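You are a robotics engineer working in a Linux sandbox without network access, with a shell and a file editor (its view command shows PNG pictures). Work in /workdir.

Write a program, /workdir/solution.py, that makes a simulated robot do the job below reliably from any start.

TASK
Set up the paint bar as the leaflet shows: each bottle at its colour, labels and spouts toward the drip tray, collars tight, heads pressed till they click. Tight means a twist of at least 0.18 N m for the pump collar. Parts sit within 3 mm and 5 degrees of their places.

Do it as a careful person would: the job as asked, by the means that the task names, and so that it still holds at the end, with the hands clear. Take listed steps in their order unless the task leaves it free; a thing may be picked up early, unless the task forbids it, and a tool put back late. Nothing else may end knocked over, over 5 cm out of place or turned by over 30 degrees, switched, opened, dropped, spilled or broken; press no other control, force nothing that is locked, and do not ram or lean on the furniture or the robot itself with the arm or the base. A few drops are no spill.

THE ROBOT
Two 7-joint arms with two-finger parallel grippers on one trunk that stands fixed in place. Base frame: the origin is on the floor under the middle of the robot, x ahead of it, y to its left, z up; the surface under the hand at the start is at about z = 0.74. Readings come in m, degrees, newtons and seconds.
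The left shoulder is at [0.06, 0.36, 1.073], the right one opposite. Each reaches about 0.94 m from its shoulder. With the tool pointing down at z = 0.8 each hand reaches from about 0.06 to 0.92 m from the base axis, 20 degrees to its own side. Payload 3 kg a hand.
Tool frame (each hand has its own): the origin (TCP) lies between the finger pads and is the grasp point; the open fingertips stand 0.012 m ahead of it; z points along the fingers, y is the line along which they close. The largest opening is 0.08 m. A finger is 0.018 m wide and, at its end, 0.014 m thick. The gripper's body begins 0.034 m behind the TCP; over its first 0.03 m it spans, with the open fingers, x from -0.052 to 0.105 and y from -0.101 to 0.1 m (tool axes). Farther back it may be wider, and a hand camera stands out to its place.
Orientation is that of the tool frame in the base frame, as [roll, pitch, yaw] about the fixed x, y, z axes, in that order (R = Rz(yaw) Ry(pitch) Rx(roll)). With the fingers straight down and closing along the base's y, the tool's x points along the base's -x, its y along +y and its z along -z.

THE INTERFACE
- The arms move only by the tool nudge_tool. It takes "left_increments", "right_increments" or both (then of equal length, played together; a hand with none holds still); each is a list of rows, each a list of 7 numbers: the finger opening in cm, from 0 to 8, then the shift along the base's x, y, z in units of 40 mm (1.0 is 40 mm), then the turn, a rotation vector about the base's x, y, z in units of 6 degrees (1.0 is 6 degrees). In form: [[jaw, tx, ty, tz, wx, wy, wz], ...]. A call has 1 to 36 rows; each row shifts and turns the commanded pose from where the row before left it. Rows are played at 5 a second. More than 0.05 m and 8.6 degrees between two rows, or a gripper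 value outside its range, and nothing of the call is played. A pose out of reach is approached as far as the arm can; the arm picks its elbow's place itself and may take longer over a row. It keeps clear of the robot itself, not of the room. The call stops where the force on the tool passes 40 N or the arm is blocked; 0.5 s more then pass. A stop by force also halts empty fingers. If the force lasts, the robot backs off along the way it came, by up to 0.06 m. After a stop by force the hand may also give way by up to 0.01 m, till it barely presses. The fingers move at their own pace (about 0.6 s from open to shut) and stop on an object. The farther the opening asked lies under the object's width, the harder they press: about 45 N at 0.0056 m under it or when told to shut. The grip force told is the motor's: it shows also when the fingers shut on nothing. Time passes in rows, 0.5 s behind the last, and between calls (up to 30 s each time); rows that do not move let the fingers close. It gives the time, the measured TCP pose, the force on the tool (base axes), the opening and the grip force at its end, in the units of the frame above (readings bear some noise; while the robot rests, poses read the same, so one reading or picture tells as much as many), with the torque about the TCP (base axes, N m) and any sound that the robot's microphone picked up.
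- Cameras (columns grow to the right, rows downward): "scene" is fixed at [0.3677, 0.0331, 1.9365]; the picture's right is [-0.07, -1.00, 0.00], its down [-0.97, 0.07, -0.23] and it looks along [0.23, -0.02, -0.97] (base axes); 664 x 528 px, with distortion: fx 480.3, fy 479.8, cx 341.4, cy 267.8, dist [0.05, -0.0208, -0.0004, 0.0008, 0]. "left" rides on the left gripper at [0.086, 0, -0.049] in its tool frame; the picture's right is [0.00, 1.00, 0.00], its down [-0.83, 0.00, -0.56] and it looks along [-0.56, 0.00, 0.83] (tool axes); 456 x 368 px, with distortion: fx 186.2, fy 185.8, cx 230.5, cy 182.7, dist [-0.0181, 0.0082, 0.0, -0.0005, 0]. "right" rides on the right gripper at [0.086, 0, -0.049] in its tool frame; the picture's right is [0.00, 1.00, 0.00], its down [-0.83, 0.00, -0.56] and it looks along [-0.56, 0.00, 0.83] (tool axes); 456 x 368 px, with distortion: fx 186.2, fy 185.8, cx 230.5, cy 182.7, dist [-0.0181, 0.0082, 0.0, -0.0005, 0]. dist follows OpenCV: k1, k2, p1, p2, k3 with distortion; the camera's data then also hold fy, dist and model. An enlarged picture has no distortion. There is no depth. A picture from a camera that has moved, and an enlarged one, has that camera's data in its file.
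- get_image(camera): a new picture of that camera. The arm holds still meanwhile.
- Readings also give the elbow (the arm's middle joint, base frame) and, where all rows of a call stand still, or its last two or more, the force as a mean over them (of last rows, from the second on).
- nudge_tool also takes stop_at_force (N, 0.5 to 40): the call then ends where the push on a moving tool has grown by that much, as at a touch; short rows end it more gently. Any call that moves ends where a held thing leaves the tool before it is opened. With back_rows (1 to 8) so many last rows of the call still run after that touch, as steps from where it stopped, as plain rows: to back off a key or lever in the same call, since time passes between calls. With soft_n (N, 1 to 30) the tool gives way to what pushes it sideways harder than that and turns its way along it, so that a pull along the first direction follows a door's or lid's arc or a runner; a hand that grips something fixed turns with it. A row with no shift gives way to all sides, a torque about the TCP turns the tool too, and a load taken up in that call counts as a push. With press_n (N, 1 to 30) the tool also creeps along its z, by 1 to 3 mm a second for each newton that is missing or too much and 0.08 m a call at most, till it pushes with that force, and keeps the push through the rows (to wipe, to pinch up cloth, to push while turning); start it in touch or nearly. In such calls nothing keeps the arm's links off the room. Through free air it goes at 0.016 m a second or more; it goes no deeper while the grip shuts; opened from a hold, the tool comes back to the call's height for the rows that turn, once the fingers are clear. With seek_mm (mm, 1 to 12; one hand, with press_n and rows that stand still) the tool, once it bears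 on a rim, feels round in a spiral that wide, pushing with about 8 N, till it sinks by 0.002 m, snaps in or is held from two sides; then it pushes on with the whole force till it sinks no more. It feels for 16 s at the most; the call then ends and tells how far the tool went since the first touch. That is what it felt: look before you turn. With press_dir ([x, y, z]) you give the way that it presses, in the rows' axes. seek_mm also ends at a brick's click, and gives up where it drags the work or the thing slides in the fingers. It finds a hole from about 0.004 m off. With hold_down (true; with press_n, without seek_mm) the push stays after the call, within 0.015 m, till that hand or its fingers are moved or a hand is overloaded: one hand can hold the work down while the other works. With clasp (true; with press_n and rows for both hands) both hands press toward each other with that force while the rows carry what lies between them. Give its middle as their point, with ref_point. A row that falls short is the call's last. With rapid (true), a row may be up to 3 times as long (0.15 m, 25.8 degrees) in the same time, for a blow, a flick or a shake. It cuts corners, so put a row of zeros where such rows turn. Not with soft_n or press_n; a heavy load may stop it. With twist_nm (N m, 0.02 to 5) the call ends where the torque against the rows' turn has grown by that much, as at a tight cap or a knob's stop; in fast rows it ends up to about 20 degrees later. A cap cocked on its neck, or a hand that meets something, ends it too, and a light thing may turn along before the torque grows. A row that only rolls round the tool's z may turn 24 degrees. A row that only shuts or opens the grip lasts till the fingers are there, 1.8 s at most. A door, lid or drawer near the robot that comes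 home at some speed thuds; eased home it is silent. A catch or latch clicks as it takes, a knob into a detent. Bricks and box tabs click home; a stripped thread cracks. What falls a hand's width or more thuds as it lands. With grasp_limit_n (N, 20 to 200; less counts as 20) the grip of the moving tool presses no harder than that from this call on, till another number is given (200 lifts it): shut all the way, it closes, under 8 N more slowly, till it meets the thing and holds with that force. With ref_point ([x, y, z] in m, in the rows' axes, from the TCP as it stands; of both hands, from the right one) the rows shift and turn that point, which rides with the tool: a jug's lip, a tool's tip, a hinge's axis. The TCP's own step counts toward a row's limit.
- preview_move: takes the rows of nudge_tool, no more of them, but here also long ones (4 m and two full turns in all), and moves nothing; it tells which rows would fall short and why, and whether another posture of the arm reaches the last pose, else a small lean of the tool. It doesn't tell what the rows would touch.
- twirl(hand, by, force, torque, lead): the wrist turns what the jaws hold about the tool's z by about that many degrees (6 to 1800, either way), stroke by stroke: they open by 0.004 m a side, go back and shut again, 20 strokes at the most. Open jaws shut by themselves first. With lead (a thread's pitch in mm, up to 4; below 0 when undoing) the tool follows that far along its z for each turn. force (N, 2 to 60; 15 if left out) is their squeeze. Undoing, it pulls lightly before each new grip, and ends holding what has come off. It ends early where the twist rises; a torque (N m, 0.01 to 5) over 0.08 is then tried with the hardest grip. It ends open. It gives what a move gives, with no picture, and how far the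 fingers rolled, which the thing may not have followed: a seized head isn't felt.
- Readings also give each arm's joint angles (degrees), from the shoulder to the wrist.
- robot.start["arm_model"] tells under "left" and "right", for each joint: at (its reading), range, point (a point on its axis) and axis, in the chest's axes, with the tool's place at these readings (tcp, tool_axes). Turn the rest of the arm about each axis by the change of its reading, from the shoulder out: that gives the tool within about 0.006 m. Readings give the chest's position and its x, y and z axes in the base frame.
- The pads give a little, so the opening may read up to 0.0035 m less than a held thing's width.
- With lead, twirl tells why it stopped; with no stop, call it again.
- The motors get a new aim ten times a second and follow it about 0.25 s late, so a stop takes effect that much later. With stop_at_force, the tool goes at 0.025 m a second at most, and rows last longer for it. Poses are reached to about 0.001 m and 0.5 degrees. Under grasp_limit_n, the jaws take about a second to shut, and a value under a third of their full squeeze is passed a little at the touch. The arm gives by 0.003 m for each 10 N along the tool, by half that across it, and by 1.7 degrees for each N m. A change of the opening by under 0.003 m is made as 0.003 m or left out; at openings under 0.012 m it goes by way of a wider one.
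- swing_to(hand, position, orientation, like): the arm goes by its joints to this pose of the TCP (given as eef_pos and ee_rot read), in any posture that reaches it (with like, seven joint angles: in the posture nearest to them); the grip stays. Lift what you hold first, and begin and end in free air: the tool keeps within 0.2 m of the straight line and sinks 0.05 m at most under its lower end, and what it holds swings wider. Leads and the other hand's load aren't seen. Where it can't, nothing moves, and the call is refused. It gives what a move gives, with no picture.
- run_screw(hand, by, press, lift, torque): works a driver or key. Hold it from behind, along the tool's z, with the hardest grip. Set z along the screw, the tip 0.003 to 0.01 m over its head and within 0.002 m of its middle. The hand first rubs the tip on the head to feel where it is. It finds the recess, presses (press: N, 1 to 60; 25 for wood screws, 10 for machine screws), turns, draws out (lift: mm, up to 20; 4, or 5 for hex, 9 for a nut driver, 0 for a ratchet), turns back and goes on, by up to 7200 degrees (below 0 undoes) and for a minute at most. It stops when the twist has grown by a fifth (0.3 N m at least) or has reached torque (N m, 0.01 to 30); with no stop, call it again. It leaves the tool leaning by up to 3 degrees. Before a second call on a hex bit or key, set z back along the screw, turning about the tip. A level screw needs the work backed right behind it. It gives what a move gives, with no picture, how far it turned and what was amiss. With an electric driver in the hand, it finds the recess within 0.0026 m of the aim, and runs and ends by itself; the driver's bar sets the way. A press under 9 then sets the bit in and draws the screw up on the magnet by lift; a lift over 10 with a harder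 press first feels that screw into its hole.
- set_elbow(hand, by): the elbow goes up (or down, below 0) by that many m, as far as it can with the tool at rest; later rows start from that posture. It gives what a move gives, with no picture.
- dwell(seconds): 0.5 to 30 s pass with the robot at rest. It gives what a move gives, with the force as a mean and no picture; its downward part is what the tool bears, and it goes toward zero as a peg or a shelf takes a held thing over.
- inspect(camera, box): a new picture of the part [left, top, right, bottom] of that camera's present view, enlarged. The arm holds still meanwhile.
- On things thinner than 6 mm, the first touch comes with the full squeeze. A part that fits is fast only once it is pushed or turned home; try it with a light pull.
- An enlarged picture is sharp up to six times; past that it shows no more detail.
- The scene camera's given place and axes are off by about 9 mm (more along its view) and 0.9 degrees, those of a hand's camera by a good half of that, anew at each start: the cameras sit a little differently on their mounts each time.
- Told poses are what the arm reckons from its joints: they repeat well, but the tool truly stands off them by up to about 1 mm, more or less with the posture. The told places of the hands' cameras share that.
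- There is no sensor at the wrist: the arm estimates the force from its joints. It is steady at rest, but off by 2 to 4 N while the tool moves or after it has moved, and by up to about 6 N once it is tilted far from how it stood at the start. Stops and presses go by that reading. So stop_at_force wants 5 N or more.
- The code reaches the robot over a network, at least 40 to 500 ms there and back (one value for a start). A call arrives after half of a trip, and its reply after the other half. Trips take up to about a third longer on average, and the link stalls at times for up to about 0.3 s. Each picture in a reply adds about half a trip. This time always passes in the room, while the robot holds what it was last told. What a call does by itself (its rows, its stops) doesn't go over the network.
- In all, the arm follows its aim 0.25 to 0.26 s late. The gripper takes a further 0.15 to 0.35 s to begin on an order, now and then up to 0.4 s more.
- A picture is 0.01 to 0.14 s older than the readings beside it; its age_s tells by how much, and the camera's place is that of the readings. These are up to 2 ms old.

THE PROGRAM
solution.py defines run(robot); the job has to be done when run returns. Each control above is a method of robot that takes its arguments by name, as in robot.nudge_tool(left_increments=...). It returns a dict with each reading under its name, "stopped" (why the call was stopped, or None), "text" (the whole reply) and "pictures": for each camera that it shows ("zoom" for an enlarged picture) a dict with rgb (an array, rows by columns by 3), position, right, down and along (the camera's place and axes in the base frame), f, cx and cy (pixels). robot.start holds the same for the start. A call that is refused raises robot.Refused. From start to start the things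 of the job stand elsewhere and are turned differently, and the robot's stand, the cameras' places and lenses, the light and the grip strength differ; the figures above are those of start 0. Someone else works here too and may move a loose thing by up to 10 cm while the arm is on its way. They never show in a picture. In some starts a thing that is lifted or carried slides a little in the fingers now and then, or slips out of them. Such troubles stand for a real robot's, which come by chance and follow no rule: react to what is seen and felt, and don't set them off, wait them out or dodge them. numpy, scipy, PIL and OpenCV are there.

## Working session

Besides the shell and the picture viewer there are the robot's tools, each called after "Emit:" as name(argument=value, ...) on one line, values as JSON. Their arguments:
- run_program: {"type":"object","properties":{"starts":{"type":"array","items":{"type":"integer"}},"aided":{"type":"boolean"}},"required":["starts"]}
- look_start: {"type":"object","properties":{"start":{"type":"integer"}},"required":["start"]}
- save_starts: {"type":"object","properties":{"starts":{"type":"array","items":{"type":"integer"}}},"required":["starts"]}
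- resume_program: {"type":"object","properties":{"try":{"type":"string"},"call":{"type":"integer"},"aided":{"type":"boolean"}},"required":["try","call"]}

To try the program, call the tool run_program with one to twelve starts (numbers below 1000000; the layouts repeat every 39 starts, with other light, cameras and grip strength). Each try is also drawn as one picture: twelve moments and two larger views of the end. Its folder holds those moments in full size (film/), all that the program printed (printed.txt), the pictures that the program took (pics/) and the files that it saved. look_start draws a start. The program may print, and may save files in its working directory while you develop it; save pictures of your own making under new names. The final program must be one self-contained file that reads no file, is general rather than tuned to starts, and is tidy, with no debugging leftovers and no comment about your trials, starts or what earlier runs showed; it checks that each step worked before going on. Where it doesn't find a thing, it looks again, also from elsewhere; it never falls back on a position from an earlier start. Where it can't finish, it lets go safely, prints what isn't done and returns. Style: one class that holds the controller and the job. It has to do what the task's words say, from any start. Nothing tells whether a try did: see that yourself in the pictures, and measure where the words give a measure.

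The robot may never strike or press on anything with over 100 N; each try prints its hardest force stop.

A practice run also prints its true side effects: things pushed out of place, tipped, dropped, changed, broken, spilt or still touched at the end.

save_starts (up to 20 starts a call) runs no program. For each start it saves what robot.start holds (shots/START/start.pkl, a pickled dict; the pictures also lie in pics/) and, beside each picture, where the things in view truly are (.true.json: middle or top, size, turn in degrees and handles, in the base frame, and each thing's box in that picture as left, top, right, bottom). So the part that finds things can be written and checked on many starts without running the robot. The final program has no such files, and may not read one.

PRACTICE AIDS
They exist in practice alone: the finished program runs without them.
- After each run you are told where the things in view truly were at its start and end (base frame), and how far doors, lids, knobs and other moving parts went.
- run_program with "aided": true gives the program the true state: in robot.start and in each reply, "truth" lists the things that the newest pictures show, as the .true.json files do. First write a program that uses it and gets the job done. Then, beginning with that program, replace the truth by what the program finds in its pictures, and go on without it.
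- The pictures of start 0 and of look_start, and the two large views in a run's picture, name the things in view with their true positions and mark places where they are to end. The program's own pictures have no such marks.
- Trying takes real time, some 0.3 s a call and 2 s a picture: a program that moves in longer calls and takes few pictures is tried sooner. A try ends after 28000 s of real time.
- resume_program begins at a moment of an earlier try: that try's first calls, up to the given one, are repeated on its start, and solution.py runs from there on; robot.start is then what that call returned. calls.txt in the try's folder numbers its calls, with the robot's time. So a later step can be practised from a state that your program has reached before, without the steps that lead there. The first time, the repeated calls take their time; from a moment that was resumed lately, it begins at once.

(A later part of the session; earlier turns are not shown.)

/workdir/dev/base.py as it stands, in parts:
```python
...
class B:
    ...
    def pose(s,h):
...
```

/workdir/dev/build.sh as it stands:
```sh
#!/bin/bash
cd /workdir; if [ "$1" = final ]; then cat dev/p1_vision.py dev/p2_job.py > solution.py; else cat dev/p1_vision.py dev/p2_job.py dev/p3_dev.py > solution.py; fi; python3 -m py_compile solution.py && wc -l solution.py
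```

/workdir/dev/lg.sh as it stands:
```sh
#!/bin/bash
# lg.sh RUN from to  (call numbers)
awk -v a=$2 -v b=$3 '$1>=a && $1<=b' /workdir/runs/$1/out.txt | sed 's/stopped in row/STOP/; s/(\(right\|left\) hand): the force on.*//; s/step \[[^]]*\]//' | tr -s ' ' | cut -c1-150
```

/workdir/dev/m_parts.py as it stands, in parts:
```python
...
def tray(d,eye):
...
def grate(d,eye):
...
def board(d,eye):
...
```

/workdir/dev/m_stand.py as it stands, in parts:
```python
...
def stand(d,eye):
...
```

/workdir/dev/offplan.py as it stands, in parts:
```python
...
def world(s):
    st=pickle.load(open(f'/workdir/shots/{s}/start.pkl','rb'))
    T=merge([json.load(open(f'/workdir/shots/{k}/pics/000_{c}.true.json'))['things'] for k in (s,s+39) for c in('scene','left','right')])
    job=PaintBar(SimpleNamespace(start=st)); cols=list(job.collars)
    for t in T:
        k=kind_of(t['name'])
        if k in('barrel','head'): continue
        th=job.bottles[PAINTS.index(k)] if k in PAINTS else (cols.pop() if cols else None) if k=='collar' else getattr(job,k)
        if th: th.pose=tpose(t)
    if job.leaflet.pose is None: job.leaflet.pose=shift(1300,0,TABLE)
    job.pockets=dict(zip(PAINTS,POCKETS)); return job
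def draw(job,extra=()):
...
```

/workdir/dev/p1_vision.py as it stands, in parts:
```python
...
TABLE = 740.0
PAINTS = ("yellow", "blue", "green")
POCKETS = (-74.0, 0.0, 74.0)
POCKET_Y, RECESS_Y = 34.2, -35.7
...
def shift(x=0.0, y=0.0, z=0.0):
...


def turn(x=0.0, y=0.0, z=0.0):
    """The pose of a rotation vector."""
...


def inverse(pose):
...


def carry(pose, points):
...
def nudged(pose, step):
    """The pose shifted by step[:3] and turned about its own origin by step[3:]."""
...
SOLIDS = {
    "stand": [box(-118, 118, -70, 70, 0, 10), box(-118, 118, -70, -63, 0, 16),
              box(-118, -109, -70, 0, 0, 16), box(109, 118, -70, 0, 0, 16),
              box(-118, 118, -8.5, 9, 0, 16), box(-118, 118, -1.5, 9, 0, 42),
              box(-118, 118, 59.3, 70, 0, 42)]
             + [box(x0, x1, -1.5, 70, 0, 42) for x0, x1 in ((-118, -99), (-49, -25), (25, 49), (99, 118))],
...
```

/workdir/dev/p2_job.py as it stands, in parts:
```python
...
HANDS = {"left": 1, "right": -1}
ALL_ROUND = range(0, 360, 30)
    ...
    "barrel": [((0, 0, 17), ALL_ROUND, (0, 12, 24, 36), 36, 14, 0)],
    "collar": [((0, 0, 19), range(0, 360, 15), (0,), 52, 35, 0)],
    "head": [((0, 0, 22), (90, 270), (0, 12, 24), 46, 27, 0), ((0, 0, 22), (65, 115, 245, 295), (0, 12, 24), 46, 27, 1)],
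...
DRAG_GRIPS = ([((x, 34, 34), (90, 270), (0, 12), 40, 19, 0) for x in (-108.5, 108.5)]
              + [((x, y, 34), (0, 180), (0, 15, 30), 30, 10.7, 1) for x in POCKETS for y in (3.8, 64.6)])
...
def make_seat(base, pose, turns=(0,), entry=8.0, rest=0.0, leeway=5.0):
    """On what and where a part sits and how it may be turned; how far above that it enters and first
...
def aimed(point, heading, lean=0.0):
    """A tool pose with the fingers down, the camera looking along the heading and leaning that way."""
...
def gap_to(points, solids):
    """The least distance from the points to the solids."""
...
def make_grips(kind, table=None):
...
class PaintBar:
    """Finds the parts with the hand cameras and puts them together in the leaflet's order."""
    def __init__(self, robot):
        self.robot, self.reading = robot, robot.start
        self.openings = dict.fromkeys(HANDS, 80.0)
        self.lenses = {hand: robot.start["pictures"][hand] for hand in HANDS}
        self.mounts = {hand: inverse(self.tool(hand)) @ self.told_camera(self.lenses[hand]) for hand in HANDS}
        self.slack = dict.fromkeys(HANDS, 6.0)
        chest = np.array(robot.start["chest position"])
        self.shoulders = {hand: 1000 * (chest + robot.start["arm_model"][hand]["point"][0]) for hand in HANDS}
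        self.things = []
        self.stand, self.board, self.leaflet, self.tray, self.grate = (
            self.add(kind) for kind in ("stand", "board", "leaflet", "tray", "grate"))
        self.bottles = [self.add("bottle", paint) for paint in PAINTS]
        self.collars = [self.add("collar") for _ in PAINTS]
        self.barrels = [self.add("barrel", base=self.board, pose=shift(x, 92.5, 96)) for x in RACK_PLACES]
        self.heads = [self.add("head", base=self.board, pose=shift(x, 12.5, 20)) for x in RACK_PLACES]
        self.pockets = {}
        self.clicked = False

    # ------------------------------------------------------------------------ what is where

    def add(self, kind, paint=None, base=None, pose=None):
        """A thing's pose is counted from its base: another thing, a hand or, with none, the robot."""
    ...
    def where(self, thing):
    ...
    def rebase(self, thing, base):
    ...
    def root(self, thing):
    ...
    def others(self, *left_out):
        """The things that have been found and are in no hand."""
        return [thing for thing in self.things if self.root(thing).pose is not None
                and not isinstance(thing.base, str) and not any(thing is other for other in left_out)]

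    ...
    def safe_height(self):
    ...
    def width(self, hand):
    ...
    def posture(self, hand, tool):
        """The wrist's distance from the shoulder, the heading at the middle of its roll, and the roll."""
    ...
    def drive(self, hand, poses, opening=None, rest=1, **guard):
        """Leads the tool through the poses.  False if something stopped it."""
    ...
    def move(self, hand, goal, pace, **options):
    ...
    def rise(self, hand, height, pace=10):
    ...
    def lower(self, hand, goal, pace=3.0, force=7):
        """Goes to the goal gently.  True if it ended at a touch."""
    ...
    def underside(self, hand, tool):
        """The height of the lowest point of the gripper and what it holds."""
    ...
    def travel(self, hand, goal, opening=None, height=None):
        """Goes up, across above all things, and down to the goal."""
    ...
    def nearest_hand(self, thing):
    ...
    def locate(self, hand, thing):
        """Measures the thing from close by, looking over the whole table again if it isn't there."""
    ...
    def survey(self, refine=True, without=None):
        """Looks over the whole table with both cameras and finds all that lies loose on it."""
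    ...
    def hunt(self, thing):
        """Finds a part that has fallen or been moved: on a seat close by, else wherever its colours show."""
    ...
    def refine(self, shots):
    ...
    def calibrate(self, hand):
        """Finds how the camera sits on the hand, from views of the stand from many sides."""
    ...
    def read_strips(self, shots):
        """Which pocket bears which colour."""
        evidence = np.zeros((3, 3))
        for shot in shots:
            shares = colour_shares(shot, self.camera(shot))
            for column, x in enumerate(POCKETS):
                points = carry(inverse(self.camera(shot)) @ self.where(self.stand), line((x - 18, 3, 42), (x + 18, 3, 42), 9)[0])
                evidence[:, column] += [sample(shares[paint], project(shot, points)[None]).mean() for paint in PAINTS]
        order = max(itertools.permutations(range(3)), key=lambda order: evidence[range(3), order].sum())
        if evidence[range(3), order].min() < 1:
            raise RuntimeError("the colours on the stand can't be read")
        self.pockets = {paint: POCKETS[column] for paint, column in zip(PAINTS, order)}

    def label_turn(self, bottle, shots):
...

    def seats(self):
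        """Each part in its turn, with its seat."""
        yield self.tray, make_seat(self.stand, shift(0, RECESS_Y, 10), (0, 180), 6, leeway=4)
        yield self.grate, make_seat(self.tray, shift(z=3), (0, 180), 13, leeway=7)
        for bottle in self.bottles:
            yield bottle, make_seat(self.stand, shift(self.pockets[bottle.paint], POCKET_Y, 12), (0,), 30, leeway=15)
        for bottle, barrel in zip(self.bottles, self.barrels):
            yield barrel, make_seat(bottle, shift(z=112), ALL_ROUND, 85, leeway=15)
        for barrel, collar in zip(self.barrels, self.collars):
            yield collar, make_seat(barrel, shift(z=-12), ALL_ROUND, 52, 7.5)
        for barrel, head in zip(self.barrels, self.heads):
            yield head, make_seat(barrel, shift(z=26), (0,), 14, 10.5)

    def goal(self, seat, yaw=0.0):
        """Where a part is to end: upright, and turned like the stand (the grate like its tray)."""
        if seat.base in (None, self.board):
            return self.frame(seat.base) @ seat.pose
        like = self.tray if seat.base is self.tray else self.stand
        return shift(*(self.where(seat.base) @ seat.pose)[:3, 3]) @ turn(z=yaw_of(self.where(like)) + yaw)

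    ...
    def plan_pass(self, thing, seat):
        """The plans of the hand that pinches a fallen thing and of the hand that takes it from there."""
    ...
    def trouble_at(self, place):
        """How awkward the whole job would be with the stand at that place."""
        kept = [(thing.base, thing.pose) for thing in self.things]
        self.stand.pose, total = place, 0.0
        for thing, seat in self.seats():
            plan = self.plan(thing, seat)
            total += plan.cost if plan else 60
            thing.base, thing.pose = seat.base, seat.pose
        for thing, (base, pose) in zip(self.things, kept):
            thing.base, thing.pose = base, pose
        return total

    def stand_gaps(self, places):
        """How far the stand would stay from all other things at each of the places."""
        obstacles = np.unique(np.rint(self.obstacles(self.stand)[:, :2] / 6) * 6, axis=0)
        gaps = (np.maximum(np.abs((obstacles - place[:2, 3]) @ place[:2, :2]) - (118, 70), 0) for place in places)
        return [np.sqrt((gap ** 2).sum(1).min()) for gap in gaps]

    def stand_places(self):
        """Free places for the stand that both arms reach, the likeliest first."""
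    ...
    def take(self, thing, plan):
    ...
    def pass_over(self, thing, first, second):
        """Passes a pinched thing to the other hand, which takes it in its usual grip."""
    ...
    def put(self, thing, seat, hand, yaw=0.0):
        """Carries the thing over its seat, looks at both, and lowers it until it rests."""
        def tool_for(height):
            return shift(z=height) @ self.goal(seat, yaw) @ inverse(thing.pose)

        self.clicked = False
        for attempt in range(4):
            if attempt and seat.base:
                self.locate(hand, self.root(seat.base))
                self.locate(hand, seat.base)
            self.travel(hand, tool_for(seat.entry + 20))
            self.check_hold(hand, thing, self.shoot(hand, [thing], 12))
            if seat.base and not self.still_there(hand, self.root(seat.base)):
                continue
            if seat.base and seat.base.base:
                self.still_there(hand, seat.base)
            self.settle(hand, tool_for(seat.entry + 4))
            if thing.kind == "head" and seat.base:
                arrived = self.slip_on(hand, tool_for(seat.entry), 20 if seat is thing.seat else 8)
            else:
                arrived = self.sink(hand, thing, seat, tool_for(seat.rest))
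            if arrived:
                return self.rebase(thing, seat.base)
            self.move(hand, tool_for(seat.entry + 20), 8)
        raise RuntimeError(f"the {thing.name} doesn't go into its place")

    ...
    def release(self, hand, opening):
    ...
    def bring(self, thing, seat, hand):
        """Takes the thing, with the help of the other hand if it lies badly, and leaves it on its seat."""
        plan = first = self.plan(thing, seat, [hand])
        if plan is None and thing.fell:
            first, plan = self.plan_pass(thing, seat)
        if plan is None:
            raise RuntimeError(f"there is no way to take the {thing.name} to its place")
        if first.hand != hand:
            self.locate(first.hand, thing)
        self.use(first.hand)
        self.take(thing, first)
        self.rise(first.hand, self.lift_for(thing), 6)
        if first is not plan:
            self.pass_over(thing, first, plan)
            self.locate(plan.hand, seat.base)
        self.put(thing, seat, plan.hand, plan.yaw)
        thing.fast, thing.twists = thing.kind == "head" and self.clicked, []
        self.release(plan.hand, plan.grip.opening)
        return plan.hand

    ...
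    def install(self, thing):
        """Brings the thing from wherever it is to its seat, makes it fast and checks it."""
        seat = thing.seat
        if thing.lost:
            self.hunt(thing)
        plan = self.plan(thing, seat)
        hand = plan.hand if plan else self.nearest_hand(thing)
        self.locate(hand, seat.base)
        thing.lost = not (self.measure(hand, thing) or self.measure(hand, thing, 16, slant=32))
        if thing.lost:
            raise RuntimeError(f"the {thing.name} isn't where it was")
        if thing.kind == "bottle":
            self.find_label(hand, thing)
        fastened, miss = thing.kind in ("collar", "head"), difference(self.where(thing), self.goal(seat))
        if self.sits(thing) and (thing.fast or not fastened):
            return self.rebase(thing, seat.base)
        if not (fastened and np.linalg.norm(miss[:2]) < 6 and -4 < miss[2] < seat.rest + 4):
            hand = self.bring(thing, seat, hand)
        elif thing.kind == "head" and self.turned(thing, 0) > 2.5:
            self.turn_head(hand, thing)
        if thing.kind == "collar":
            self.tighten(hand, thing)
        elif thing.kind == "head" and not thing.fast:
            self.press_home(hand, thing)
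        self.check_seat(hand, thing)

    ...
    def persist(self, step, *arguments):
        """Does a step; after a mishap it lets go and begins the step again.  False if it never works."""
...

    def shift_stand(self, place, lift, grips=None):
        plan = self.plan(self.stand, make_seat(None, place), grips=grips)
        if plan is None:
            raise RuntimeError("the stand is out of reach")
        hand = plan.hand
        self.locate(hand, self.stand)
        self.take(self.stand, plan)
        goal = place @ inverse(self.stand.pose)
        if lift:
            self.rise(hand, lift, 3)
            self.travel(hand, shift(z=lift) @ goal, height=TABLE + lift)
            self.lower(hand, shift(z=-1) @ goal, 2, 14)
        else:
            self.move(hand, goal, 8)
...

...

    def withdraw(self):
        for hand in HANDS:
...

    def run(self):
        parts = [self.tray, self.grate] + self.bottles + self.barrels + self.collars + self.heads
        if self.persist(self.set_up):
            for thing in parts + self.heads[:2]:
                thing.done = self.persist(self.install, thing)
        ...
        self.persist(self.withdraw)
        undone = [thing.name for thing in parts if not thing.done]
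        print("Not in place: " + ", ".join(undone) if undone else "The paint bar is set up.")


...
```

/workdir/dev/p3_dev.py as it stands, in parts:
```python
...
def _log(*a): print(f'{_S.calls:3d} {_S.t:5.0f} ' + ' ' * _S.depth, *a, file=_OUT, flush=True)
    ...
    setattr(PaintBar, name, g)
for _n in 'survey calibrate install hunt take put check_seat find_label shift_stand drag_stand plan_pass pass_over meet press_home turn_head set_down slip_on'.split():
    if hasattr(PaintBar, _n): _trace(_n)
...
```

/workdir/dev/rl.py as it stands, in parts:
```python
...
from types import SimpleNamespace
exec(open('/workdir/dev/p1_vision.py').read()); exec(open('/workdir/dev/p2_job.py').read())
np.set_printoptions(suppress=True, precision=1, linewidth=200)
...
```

```bash
cd /workdir && dev/lg.sh 023_start10 123 225 | grep -v "fit#.* \(board\|leaflet\|tray\|grate\|bottle\)" | cut -c1-125 | head -40; dev/lg.sh 023_start18 48 120 | grep -v "fit#.* \(board\|leaflet\|tray\|grate\|bottle\)" | cut -c1-125 | tail -n +4 | head -22
```

```text
123 237 fit#40 stand n6 q 0.89/0.84 at [ 830.3 -102.4 740. ] -174.1 err [-0.7 0.6 -0. ] dyaw -0.1 tilt 0.0/0 mount [0.06, -0.
123 237 fit#41 stand n8 q 0.85/0.81 at [ 829.8 -102.6 739.9] -174.4 err [-1.2 0.4 -0.1] dyaw -0.4 tilt 0.0/0
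123 237 fit#42 stand n8 q 0.85/0.81 at [ 829.8 -102.4 739.9] -174.4 err [-1.2 0.6 -0.1] dyaw -0.4 tilt 0.0/0
123 237 shift_stand [440. 40. 740.]/-174 12
127 258 fit#57 stand n2 q 0.90/0.82 at [ 830.4 -102.9 740. ] -174.1 err [-0.6 0.1 -0. ] dyaw -0.1 tilt 0.0/0
127 258 fit#58 stand n2 q 0.90/0.82 at [ 830.4 -102.9 740. ] -174.1 err [-0.6 0.1 -0. ] dyaw -0.1 tilt 0.0/0
127 258 take stand0 plan(right cost 2.8 at [ 0. 3.8 36.3] head -0 lean 15 yaw 0)
129 264 fit#59 stand n1 q 0.23/0.06 at [ 830.5 -102.6 739.9] -173.7 err [-26.5 66.4 -0.1] dyaw -1.7 tilt 0.0/0
129 264 fit#60 stand n1 q 0.27/0.05 at [ 830.2 -101.8 739.9] -172.8 err [-26.8 67.2 -0.1] dyaw -0.8 tilt 0.0/0
129 264 !! the stand has moved
131 268 survey
153 313 fit#61 stand n8 q 0.30/0.21 at [ 832.9 -100.6 740. ] -172.8 err [-24.1 68.4 0. ] dyaw -0.8 tilt 0.0/0
153 313 fit#62 stand n8 q 0.33/0.26 at [ 841.3 -109.1 740. ] -171.3 err [-15.7 59.9 -0. ] dyaw 0.7 tilt 0.0/0
153 313 calibrate left
168 338 fit#77 stand n6 q 0.87/0.80 at [ 856.6 -169.7 740. ] -171.6 err [-0.4 -0.7 0. ] dyaw 0.4 tilt 0.0/0 mount [-0.26, 0.3
168 338 calibrate right
171 347 . swing_to []
186 368 fit#78 stand n6 q 0.84/0.76 at [ 856.9 -168.3 740. ] -171.5 err [-0.1 0.7 0. ] dyaw 0.5 tilt 0.0/0 mount [0.07, 0.23,
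186 368 fit#79 stand n8 q 0.83/0.82 at [ 856.1 -168.7 739.9] -171.9 err [-0.9 0.3 -0.1] dyaw 0.1 tilt 0.0/0
186 368 fit#80 stand n8 q 0.82/0.81 at [ 856.1 -168.6 739.9] -171.8 err [-0.9 0.4 -0.1] dyaw 0.2 tilt 0.0/0
186 368 shift_stand [520. 60. 740.]/-157 12
190 387 fit#95 stand n2 q 0.90/0.80 at [ 856.9 -168.9 740.4] -171.7 err [-0.1 0.1 0.4] dyaw 0.3 tilt 0.0/0
190 387 fit#96 stand n2 q 0.88/0.78 at [ 856.9 -168.8 740.4] -171.7 err [-0.1 0.2 0.4] dyaw 0.3 tilt 0.0/0
190 387 take stand0 plan(right cost 3.5 at [37. 30. 34.] head -90 lean 0 yaw 0)
192 392 fit#97 stand n1 q 0.88/0.77 at [ 856.7 -168.2 740.4] -171.5 err [-0.3 0.9 0.4] dyaw 0.5 tilt 0.0/0
192 392 fit#98 stand n3 q 0.87/0.78 at [ 856.8 -168.6 740.4] -171.6 err [-0.1 0.4 0.4] dyaw 0.4 tilt 0.0/0
195 397 . right 7 [ 824.6 -204. 775. ] F [0.9, -0.6, 1.2] T [0.24, 0.08, -0.08] w 0.0441 
200 413 . right 7 [497.8 17.4 774.1] F [-0.2, -2.5, -5.9] T [0.3, 0.52, 0.18] w 0.0243 
202 417 calibrate left
215 442 fit#99 stand n6 q 0.91/0.86 at [520.7 60. 740. ] -156.9 err [-0.3 -0.1 -0. ] dyaw 0.1 tilt 0.1/0 mount [0.59, -0.31, 
215 442 calibrate right
 52 95 drag_stand
 52 95 shift_stand [683.4 -0. 740.1]/172 0 [36]
 57 116 fit#19 stand n2 q 0.87/0.81 at [863.6 -21.4 739.7] 171.5 err [-0.4 -0.4 -0.3] dyaw -0.5 tilt 0.0/0
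 57 116 fit#20 stand n2 q 0.91/0.86 at [863.5 -21.4 739.7] 171.5 err [-0.5 -0.4 -0.3] dyaw -0.5 tilt 0.0/0
 57 116 take stand0 plan(left cost 4.7 at [108.5 34. 35.9] head 90 lean 12 yaw 0)
 59 122 fit#21 stand n1 q 0.76/0.52 at [863.7 -21.6 739.8] 171.6 err [-0.3 -0.6 -0.2] dyaw -0.4 tilt 0.1/0
 59 122 fit#22 stand n3 q 0.84/0.78 at [863.6 -21.5 739.7] 171.5 err [-0.4 -0.5 -0.3] dyaw -0.5 tilt 0.0/0
 63 128 . left 6 [750.6 -38.6 775.9] F [1.2, 2.6, 1.6] T [-0.13, 0.02, 0.14] w 0.0399 
 70 143 shift_stand [460. 20. 740.]/142 12
 74 149 fit#23 stand n2 q 0.91/0.86 at [683. 0.8 740.2] 171.5 err [-0.8 -0.2 0.2] dyaw -0.5 tilt 0.4/0
 74 149 fit#24 stand n2 q 0.92/0.87 at [683. 0.8 740.2] 171.6 err [-0.8 -0.2 0.1] dyaw -0.4 tilt 0.4/0
 74 149 take stand0 plan(left cost 0.1 at [ 0. 3.8 34. ] head 180 lean 0 yaw 0)
 76 152 fit#25 stand n1 q 0.95/0.82 at [683.7 1.2 740.1] 171.6 err [-0.3 0.3 0.1] dyaw -0.4 tilt 0.2/0
 76 152 fit#26 stand n3 q 0.87/0.82 at [683.1 1. 740.2] 171.6 err [-0.7 -0. 0.2] dyaw -0.4 tilt 0.4/0
 80 158 . left 7 [682.8 -2.5 774.6] F [-0.2, 1.9, 2.7] T [-0.22, -0.13, 0.09] w 0.0304 
 87 170 . left 8 [457. 16.7 775. ] F [0.9, 4.6, -1.8] T [-0.32, 0.19, 0.09] w 0.011 
 89 174 calibrate left
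101 193 fit#27 stand n6 q 0.92/0.87 at [459.3 19.4 740. ] 142.1 err [-0.6 0.3 -0. ] dyaw 0.1 tilt 0.2/0 mount [-0.18, -0.63, 
101 193 calibrate right
104 202 . joints [-1.2, -3.6, 45.2, 137.5, 3.6, 45.2, 81.5]
113 212 . joints [-4.7, -2.3, 48.5, 136.4, 2.7, 44.8, -78.1]
116 216 . joints [-6.8, 4.4, 45.1, 130.2, -4.2, 47.0, -138.9]
```

```bash
cd /workdir
grep -h "has moved\|isn't where\|missed" runs/01[89]_start*/out.txt runs/02[03]_start*/out.txt -l | head -30; for f in runs/018_start* runs/019_start* runs/023_start*; do python3 - "$f" <<'EOF'
import sys,pickle,os,numpy as np
d=sys.argv[1]
L=open(d+'/out.txt').read().split('\n'); cur=''
for l in L:
    if 'install ' in l or 'shift_stand' in l: cur=' '.join(l.split()[2:5])
    if 'has moved' in l or 'slipped' in l or 'shifted in' in l: print(d[5:],cur,'|',' '.join(l.split()[:9]))
EOF
done
```

```text
runs/018_start3/out.txt
runs/018_start4/out.txt
runs/019_start5/out.txt
runs/019_start7/out.txt
runs/023_start10/out.txt
runs/023_start18/out.txt
runs/023_start5/out.txt
018_start0 install head14 | 850 1505 !! the head has slipped out of
018_start1 install collar8 | 412 788 !! the collar has slipped out of
018_start1 install collar10 | 633 1208 !! the collar has slipped out of
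018_start3 install tray3 | 110 202 !! the tray has moved
018_start4 install head14 | 709 1320 !! the head has moved
019_start17 install tray3 | 122 271 !! the tray has slipped out of
019_start17 install grate4 | 201 439 !! the grate has slipped out of
019_start17 install head14 | 831 1822 !! the head has shifted in the
019_start17 install head14 | 833 1827 !! the head has shifted in the
019_start17 install head14 | 835 1832 !! the head has shifted in the
019_start17 install head14 | 837 1837 !! the head has shifted in the
019_start5 install grate4 | 206 377 !! the grate has moved
019_start7 install collar10 | 568 1177 !! the collar has moved
019_start7 install head14 | 714 1467 !! the head has slipped out of
023_start10 shift_stand [440. 40. | 129 264 !! the stand has moved
023_start10 install blue bottle6 | 368 740 !! the blue bottle has slipped out
023_start18 install collar9 | 539 1017 !! the collar has moved
023_start5 install collar8 | 392 752 !! the collar has moved
```

```bash
cd /workdir && python3 - <<'EOF'
p='dev/p2_job.py'; s=open(p).read()
def rep(a,b):
    global s
    assert s.count(a)==1,(s.count(a),a); s=s.replace(a,b)
rep('''                and not isinstance(thing.base, str) and not any(thing is other for other in left_out)]''',
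    '''                and self.root(thing).base is None and not any(thing is other for other in left_out)]''')
rep('''        for thing, seat in self.seats():
            plan = self.plan(thing, seat)
            total += plan.cost if plan else 60
            thing.base, thing.pose = seat.base, seat.pose
''','''        for thing in self.parts:
            if not thing.done:
                plan = self.plan(thing, thing.seat)
                total += plan.cost if plan else 60
                thing.base, thing.pose = thing.seat.base, thing.seat.pose
''')
rep('''        obstacles = np.unique(np.rint(self.obstacles(self.stand)[:, :2] / 6) * 6, axis=0)
''','''        obstacles = self.obstacles(*(thing for thing in self.things if self.root(thing) is self.stand))
        obstacles = np.unique(np.rint(obstacles[:, :2] / 6) * 6, axis=0)
''')
rep('''        self.pockets = {}
''','''        self.parts = [self.tray, self.grate] + self.bottles + self.barrels + self.collars + self.heads
''')
rep('''        """Which pocket bears which colour."""''','''        """Where the pocket of each colour is."""''')
rep('''        self.pockets = {paint: POCKETS[column] for paint, column in zip(PAINTS, order)}
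''','''        return [POCKETS[column] for column in order]
''')
a=s.index('    def seats(self):'); b=s.index('    def goal(self, seat')
s=s[:a]+'''    def assign_seats(self, pockets):
        self.tray.seat = make_seat(self.stand, shift(0, RECESS_Y, 10), (0, 180), 6, leeway=4)
        self.grate.seat = make_seat(self.tray, shift(z=3), (0, 180), 13, leeway=7)
        for x, bottle, barrel, collar, head in zip(pockets, self.bottles, self.barrels, self.collars, self.heads):
            bottle.seat = make_seat(self.stand, shift(x, POCKET_Y, 12), (0,), 30, leeway=15)
            barrel.seat = make_seat(bottle, shift(z=112), ALL_ROUND, 85, leeway=15)
            collar.seat = make_seat(barrel, shift(z=-12), ALL_ROUND, 52, 7.5)
            head.seat = make_seat(barrel, shift(z=26), (0,), 14, 10.5)

'''+s[b:]
rep('''        plan = first = self.plan(thing, seat, [hand])
        if plan is None and thing.fell:
            first, plan = self.plan_pass(thing, seat)
        if plan is None:
            raise RuntimeError(f"there is no way to take the {thing.name} to its place")
        if first.hand != hand:
            self.locate(first.hand, thing)
''','''        plan = first = self.plan(thing, seat, [hand]) or self.plan(thing, seat)
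        if plan is None and thing.fell:
            first, plan = self.plan_pass(thing, seat)
        if plan is None:
            self.place_stand()
            raise RuntimeError(f"there was no way to take the {thing.name} to its place")
        if plan.hand != hand:
            self.locate(plan.hand, seat.base)
        if first.hand != hand:
            self.locate(first.hand, thing)
''')
rep('''            self.pass_over(thing, first, plan)
            self.locate(plan.hand, seat.base)
''','''            self.pass_over(thing, first, plan)
''')
rep('''        self.locate(hand, seat.base)
        thing.lost = not''','''        if thing.base is not seat.base:
            self.locate(hand, seat.base)
        thing.lost = not''')
a=s.index('    def shift_stand(self, place'); b=s.index('    def withdraw(self):')
s=s[:a]+'''    def look_round(self):
        """Finds everything, and how the cameras sit on the hands."""
        shots = self.survey(refine=False)
        for hand in HANDS:
            close = self.calibrate(hand)
        self.assign_seats(self.read_strips(close))
        self.refine(shots)

    def shift_stand(self, plan, place, lift):
        hand = plan.hand
        self.locate(hand, self.stand)
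        self.take(self.stand, plan)
        goal = place @ inverse(self.stand.pose)
        if lift:
            self.rise(hand, lift, 3)
            self.travel(hand, shift(z=lift) @ goal, height=TABLE + lift)
            self.lower(hand, shift(z=-1) @ goal, 2, 14)
        else:
            self.move(hand, goal, 8)
        self.rebase(self.stand, None)
        self.release(hand, plan.grip.opening)

    def drag_stand(self, place):
        """Pulls a stand that can't be taken by its middle toward the place, as far as the way is free."""
        def left_to_go(step):
            return np.linalg.norm((start - place)[:2, 3] + step)

        start, grips = self.where(self.stand), make_grips("stand", DRAG_GRIPS)
        for step in sorted(itertools.product(range(-180, 181, 20), repeat=2), key=left_to_go):
            way = [shift(*np.multiply(step, part)) @ start for part in np.linspace(0.2, 1, 5)]
            if left_to_go(step) < left_to_go((0, 0)) and min(self.stand_gaps(way)) > 12:
                plan = self.plan(self.stand, make_seat(None, way[-1]), grips=grips)
                if plan:
                    return self.shift_stand(plan, way[-1], 0)
        raise RuntimeError("the stand can't be brought nearer")

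    def place_stand(self):
        """Brings the stand to where both arms can work on it, unless it is there."""
        for _ in range(4):
            self.locate(self.nearest_hand(self.stand), self.stand)
            options = [(self.trouble_at(self.stand.pose), None, None)]
            for effort, place in self.stand_places():
                plan = self.plan(self.stand, make_seat(None, place))
                options.append((self.trouble_at(place) + effort + 6 + (plan.cost if plan else 25), place, plan))
            _, place, plan = min(options, key=lambda option: option[0])
            if place is None:
                return
            if plan:
                self.shift_stand(plan, place, 12)
                for hand in HANDS:
                    self.calibrate(hand)
                return
            self.drag_stand(place)

'''+s[b:]
rep('''        parts = [self.tray, self.grate] + self.bottles + self.barrels + self.collars + self.heads
        if self.persist(self.set_up):
            for thing in parts + self.heads[:2]:''','''        if self.persist(self.look_round):
            self.persist(self.place_stand)
            for thing in self.parts + self.heads[:2]:''')
rep("for thing in parts if not thing.done]","for thing in self.parts if not thing.done]")
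open(p,'w').write(s)
p='dev/offplan.py'; s=open(p).read()
s=s.replace("job.pockets=dict(zip(PAINTS,POCKETS)); return job","job.assign_seats(POCKETS); return job")
s=s.replace("    if job.leaflet.pose is None","    if job.board.pose is None: job.board.pose=shift(700,-260,TABLE)@turn(z=-90)\n    if job.leaflet.pose is None")
open(p,'w').write(s)
p='dev/p3_dev.py'; s=open(p).read()
s=s.replace("shift_stand drag_stand","place_stand shift_stand drag_stand")
open(p,'w').write(s)
EOF
cat > /tmp/t2.py <<'EOF'
exec(open('/workdir/dev/offplan.py').read())
rng=np.random.default_rng(int(sys.argv[1]))
def fake(job):
    job.locate=lambda *a: None; job.calibrate=lambda *a: None; job.log=[]
    def sh(plan,place,lift): job.stand.pose=place; job.log.append(('lift' if lift else 'drag',place[:2,3].round().tolist()))
    job.shift_stand=sh
def gap(job,t):
    pts=carry(inverse(job.where(t)),job.obstacles(*[o for o in job.things if job.root(o) is t])); pts[:,2]=5
    return gap_to(pts,[(r,np.r_[l[:2],0],np.r_[h[:2],10]) for r,l,h in SOLIDS[t.kind]])
n=bad=0
for s in list(range(20))[int(sys.argv[1])%2::2]:
    job=world(s); fake(job)
    try: job.place_stand()
    except RuntimeError as e: print(s,'!!',e)
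    base=[(t.base,t.pose) for t in job.things]; print(s,job.log,flush=True)
    for who in [0,1,3,4,5,6,7,8,9,10]*2:
        for t,(b,p) in zip(job.things,base): t.base,t.pose,t.done=b,p,False
        v=job.things[who]; moved=False; job.log=[]; n+=1
        for t in job.parts:
            if not moved and (t is v or (who==0 and t is job.tray) or (who==1 and t is job.barrels[0])):
                p0=v.pose; moved=True
                for _ in range(200):
                    a=rng.uniform(0,6.28); d=rng.uniform(50,100); v.pose=nudged(p0,(d*np.cos(a),d*np.sin(a),0,0,0,rng.uniform(-15,15)))
                    if gap(job,v)>5: break
                else: v.pose=p0
            plan=job.plan(t,t.seat)
            if plan is None:
                try: job.place_stand()
                except RuntimeError as e: job.log.append(str(e))
                plan=job.plan(t,t.seat)
                if plan is None:
                    bad+=1; print('  ',s,'moved',v.name,v.pose[:2,3],'no plan for',t.name,t.number,job.where(t)[:2,3],'gap',round(gap(job,job.root(t))),job.log,flush=True); break
            t.base,t.pose,t.done=t.seat.base,t.seat.pose,True
print(bad,'of',n)
EOF
(timeout 560 python3 /tmp/t2.py 0 > /tmp/o0.txt 2>&1 &  timeout 560 python3 /tmp/t2.py 1 > /tmp/o1.txt 2>&1; wait); cat /tmp/o0.txt /tmp/o1.txt | cut -c1-200
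```

```text
0 [('lift', [660.0, -80.0])]
2 [('lift', [660.0, 60.0])]
   2 moved board [ 887.2 -260.6] no plan for barrel 11 [ 965.5 -175. ] gap 49 []
   2 moved stand [728.1  64.3] no plan for head 16 [ 839.9 -275.2] gap 33 ["the stand can't be brought nearer"]
   2 moved board [ 851.8 -236.6] no plan for barrel 13 [ 967.8 -239. ] gap 43 []
4 [('lift', [440.0, 40.0])]
6 [('lift', [500.0, -20.0])]
8 [('lift', [520.0, 100.0])]
   8 moved board [ 861.9 -190.1] no plan for barrel 11 [914.6 -86.8] gap 94 ["the stand can't be brought nearer"]
   8 moved board [ 870.3 -328.2] no plan for barrel 12 [ 958.9 -301.5] gap 99 ["the stand can't be brought nearer"]
10 [('drag', [821.0, -58.0]), ('lift', [460.0, 40.0])]
12 []
   12 moved stand [511.3  26.7] no plan for head 15 [ 758.  -211.7] gap 44 ["the stand can't be brought nearer"]
   12 moved stand [675.2  35.8] no plan for head 15 [ 758.  -211.7] gap 30 ["the stand can't be brought nearer"]
14 []
16 [('lift', [600.0, 100.0])]
   16 moved stand [681.9 112.7] no plan for collar 8 [ 616. -345.] gap 23 ["the stand can't be brought nearer"]
   16 moved stand [674.1 100.1] no plan for collar 8 [ 616. -345.] gap 23 ["the stand can't be brought nearer"]
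18 [('drag', [684.0, -21.0]), ('lift', [440.0, -20.0])]
   18 moved collar [ 846.2 -467.9] no plan for collar 8 [ 846.2 -467.9] gap 99 []
10 of 200
1 [('lift', [520.0, 0.0])]
3 [('lift', [600.0, 80.0])]
   3 moved board [ 858.2 -207.6] no plan for barrel 11 [ 969.5 -174.6] gap 37 []
   3 moved board [ 840.4 -219.7] no plan for barrel 11 [ 953.2 -192.4] gap 22 []
5 [('lift', [640.0, 0.0])]
   5 moved stand [696.3  16.7] no plan for collar 8 [ 504. -319.] gap 99 ["the stand can't be brought nearer"]
7 []
   7 moved board [ 836.1 -258.8] no plan for barrel 11 [ 948.8 -231.2] gap 99 []
9 []
11 [('lift', [580.0, 40.0])]
   11 moved board [ 831.7 -158. ] no plan for barrel 13 [ 946.2 -176.9] gap 14 []
   11 moved board [ 861.5 -237.2] no plan for barrel 11 [ 948. -160.] gap 32 []
13 [('lift', [460.0, 140.0])]
   13 moved stand [448.5  66.7] no plan for collar 10 [554. -27.] gap 6 ["the stand can't be brought nearer"]
15 [('lift', [560.0, 120.0])]
   15 moved stand [621.  165.7] no plan for collar 8 [ 638. -296.] gap 0 ["the stand can't be brought nearer"]
17 [('lift', [520.0, 120.0])]
19 []
   19 moved collar [ 585.9 -281.4] no plan for collar 8 [ 585.9 -281.4] gap 13 ["the stand can't be brought nearer"]
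   19 moved collar [ 595.1 -318.9] no plan for collar 8 [ 595.1 -318.9] gap 47 ["the stand can't be brought nearer"]
   19 moved collar [784.4  -3.8] no plan for collar 10 [784.4  -3.8] gap 41 []
11 of 200
```

```bash
cd /workdir && python3 - <<'EOF'
p='dev/p2_job.py'; s=open(p).read()
def rep(a,b):
    global s
    assert s.count(a)==1,(s.count(a),a); s=s.replace(a,b)
rep('''    "collar": [((0, 0, 19), range(0, 360, 15), (0,), 52, 35, 0)],''','''    "collar": [((0, 0, 19), range(0, 360, 15), (0,), 52, 35, 0), ((0, 0, 17), range(0, 360, 15), (15, 30), 48, 35, 6)],''')
rep('''        if plan is None and thing.fell:
            first, plan = self.plan_pass(thing, seat)
        if plan is None:
            self.place_stand()
            raise RuntimeError(f"there was no way to take the {thing.name} to its place")
''','''        if plan is None:
            first, plan = self.plan_pass(thing, seat)
        if plan is None:
            raise RuntimeError(f"there is no way to take the {thing.name} to its place")
''')
rep('''        self.clicked = False

    # ------------------------------------------------------------------------ what is where''','''        self.stand_place = np.eye(4)
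        self.clicked = False

    # ------------------------------------------------------------------------ what is where''')
a=s.index('    def drag_stand(self, place'); b=s.index('    def withdraw(self):')
s=s[:a]+'''    def drag_stand(self, place):
        """Pulls a stand that can't be taken by its middle toward the place.  False if there is no way."""
        def left_to_go(step):
            return np.linalg.norm((start - place)[:2, 3] + step)

        start, grips = self.where(self.stand), make_grips("stand", DRAG_GRIPS)
        for step in sorted(itertools.product(range(-180, 181, 20), repeat=2), key=left_to_go):
            way = [shift(*np.multiply(step, part)) @ start for part in np.linspace(0.2, 1, 5)]
            if left_to_go(step) < left_to_go((0, 0)) and min(self.stand_gaps(way)) > 12:
                plan = self.plan(self.stand, make_seat(None, way[-1]), grips=grips)
                if plan:
                    self.shift_stand(plan, way[-1], 0)
                    return True
        return False

    def place_stand(self):
        """Brings the stand to where both arms can work on it, unless it is there."""
        if np.linalg.norm((self.stand.pose - self.stand_place)[:2, 3]) < 20:
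            return
        for _ in range(4):
            options = [(self.trouble_at(self.stand.pose), None, None)]
            for effort, place in self.stand_places():
                plan = self.plan(self.stand, make_seat(None, place))
                options.append((self.trouble_at(place) + effort + 6 + (plan.cost if plan else 25), place, plan))
            _, place, plan = min(options, key=lambda option: option[0])
            if plan:
                self.shift_stand(plan, place, 12)
                for hand in HANDS:
                    self.calibrate(hand)
            if plan or place is None or not self.drag_stand(place):
                break
        self.stand_place = self.stand.pose

'''+s[b:]
rep('''        self.release(hand, plan.grip.opening)

    def drag_stand''','''        self.release(hand, plan.grip.opening)
        self.locate(hand, self.stand)

    def drag_stand''')
rep('''            self.persist(self.place_stand)
''','')
rep('''        seat = thing.seat
        if thing.lost:
            self.hunt(thing)
''','''        seat = thing.seat
        if thing.lost:
            self.hunt(thing)
        self.place_stand()
''')
open(p,'w').write(s)
p='/tmp/t2.py'; s=open(p).read()
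s=s.replace("            plan=job.plan(t,t.seat)\n            if plan is None:\n                try: job.place_stand()\n                except RuntimeError as e: job.log.append(str(e))\n                plan=job.plan(t,t.seat)","            job.place_stand(); plan=job.plan(t,t.seat)\n            if plan is None:\n                plan=job.plan_pass(t,t.seat)[1]\n                if plan: print('   pass',s,v.name,t.name,job.where(t)[:2,3])")
s=s.replace("        v=job.things[who]","        job.stand_place=job.stand.pose; v=job.things[who]").replace("[0,1,3,4,5,6,7,8,9,10]*2","[0,3,4,5,6,7,8,9,10]*2").replace("if gap(job,v)>5: break","if gap(job,v)>5 and gap_to(carry(inverse(job.board.pose)@v.pose,np.zeros((1,3))),SOLIDS['board'])>0: break")
open(p,'w').write(s)
EOF
(timeout 560 python3 /tmp/t2.py 0 > /tmp/o0.txt 2>&1 &  timeout 560 python3 /tmp/t2.py 1 > /tmp/o1.txt 2>&1; wait); cat /tmp/o0.txt /tmp/o1.txt | grep -v "^[0-9]* \[" | cut -c1-200
```

```text
0 of 180
   7 moved grate [647.2 314.8] no plan for grate 4 [647.2 314.8] gap 7 []
1 of 180
```

```bash
cd /workdir && cat > dev/e3.py <<'EOF'


# experiment: each part is dropped once on its way
_put = PaintBar.put; _dropped = set()
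def _put2(self, thing, seat, hand, yaw=0.0):
    if seat is thing.seat and thing.kind in _S.drop and thing.number not in _dropped:
        _dropped.add(thing.number); rng = _S.rng
        obst = self.obstacles()[:, :2]; side = HANDS[hand]
        cand = np.c_[rng.uniform(400, 680, 300), side * rng.uniform(0, 380, 300)]
        gap = np.array([np.linalg.norm(obst - c, axis=1).min() for c in cand]); c = cand[np.argmax(np.minimum(gap, 120))]
        mid = self.posture(hand, aimed((*c, 900), 0))[1]
        goal = aimed((*c, 900), mid + rng.uniform(-60, 60), rng.choice([0, 50, 50]))
        goal = shift(z=self.safe_height() - self.underside(hand, goal)) @ goal
        self.travel(hand, goal)
        self.drive(hand, [], opening=min(80, self.width(hand) + 12), rest=5)
        self.drive(hand, [], opening=0, rest=5)
    return _put(self, thing, seat, hand, yaw)
PaintBar.put = _put2
def _main(job):
    _S.rng = rng = np.random.default_rng(int(1e4 * abs(job.reading['left_eef_pos'][0])))
    kinds = ['bottle', 'barrel', 'collar', 'head']; _S.drop = kinds[int(rng.integers(4)):]
    _log('drop', _S.drop)
    job.persist(job.look_round); i = int(rng.integers(3))
    for thing in (job.bottles[i], job.barrels[i], job.collars[i], job.heads[i]):
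        thing.done = job.persist(job.install, thing)
        if not thing.done: break
    job.persist(job.withdraw)
EOF
cat dev/p1_vision.py dev/p2_job.py dev/p3_dev.py dev/e3.py > solution.py && python3 -m py_compile solution.py
```

```text
(no output)
```

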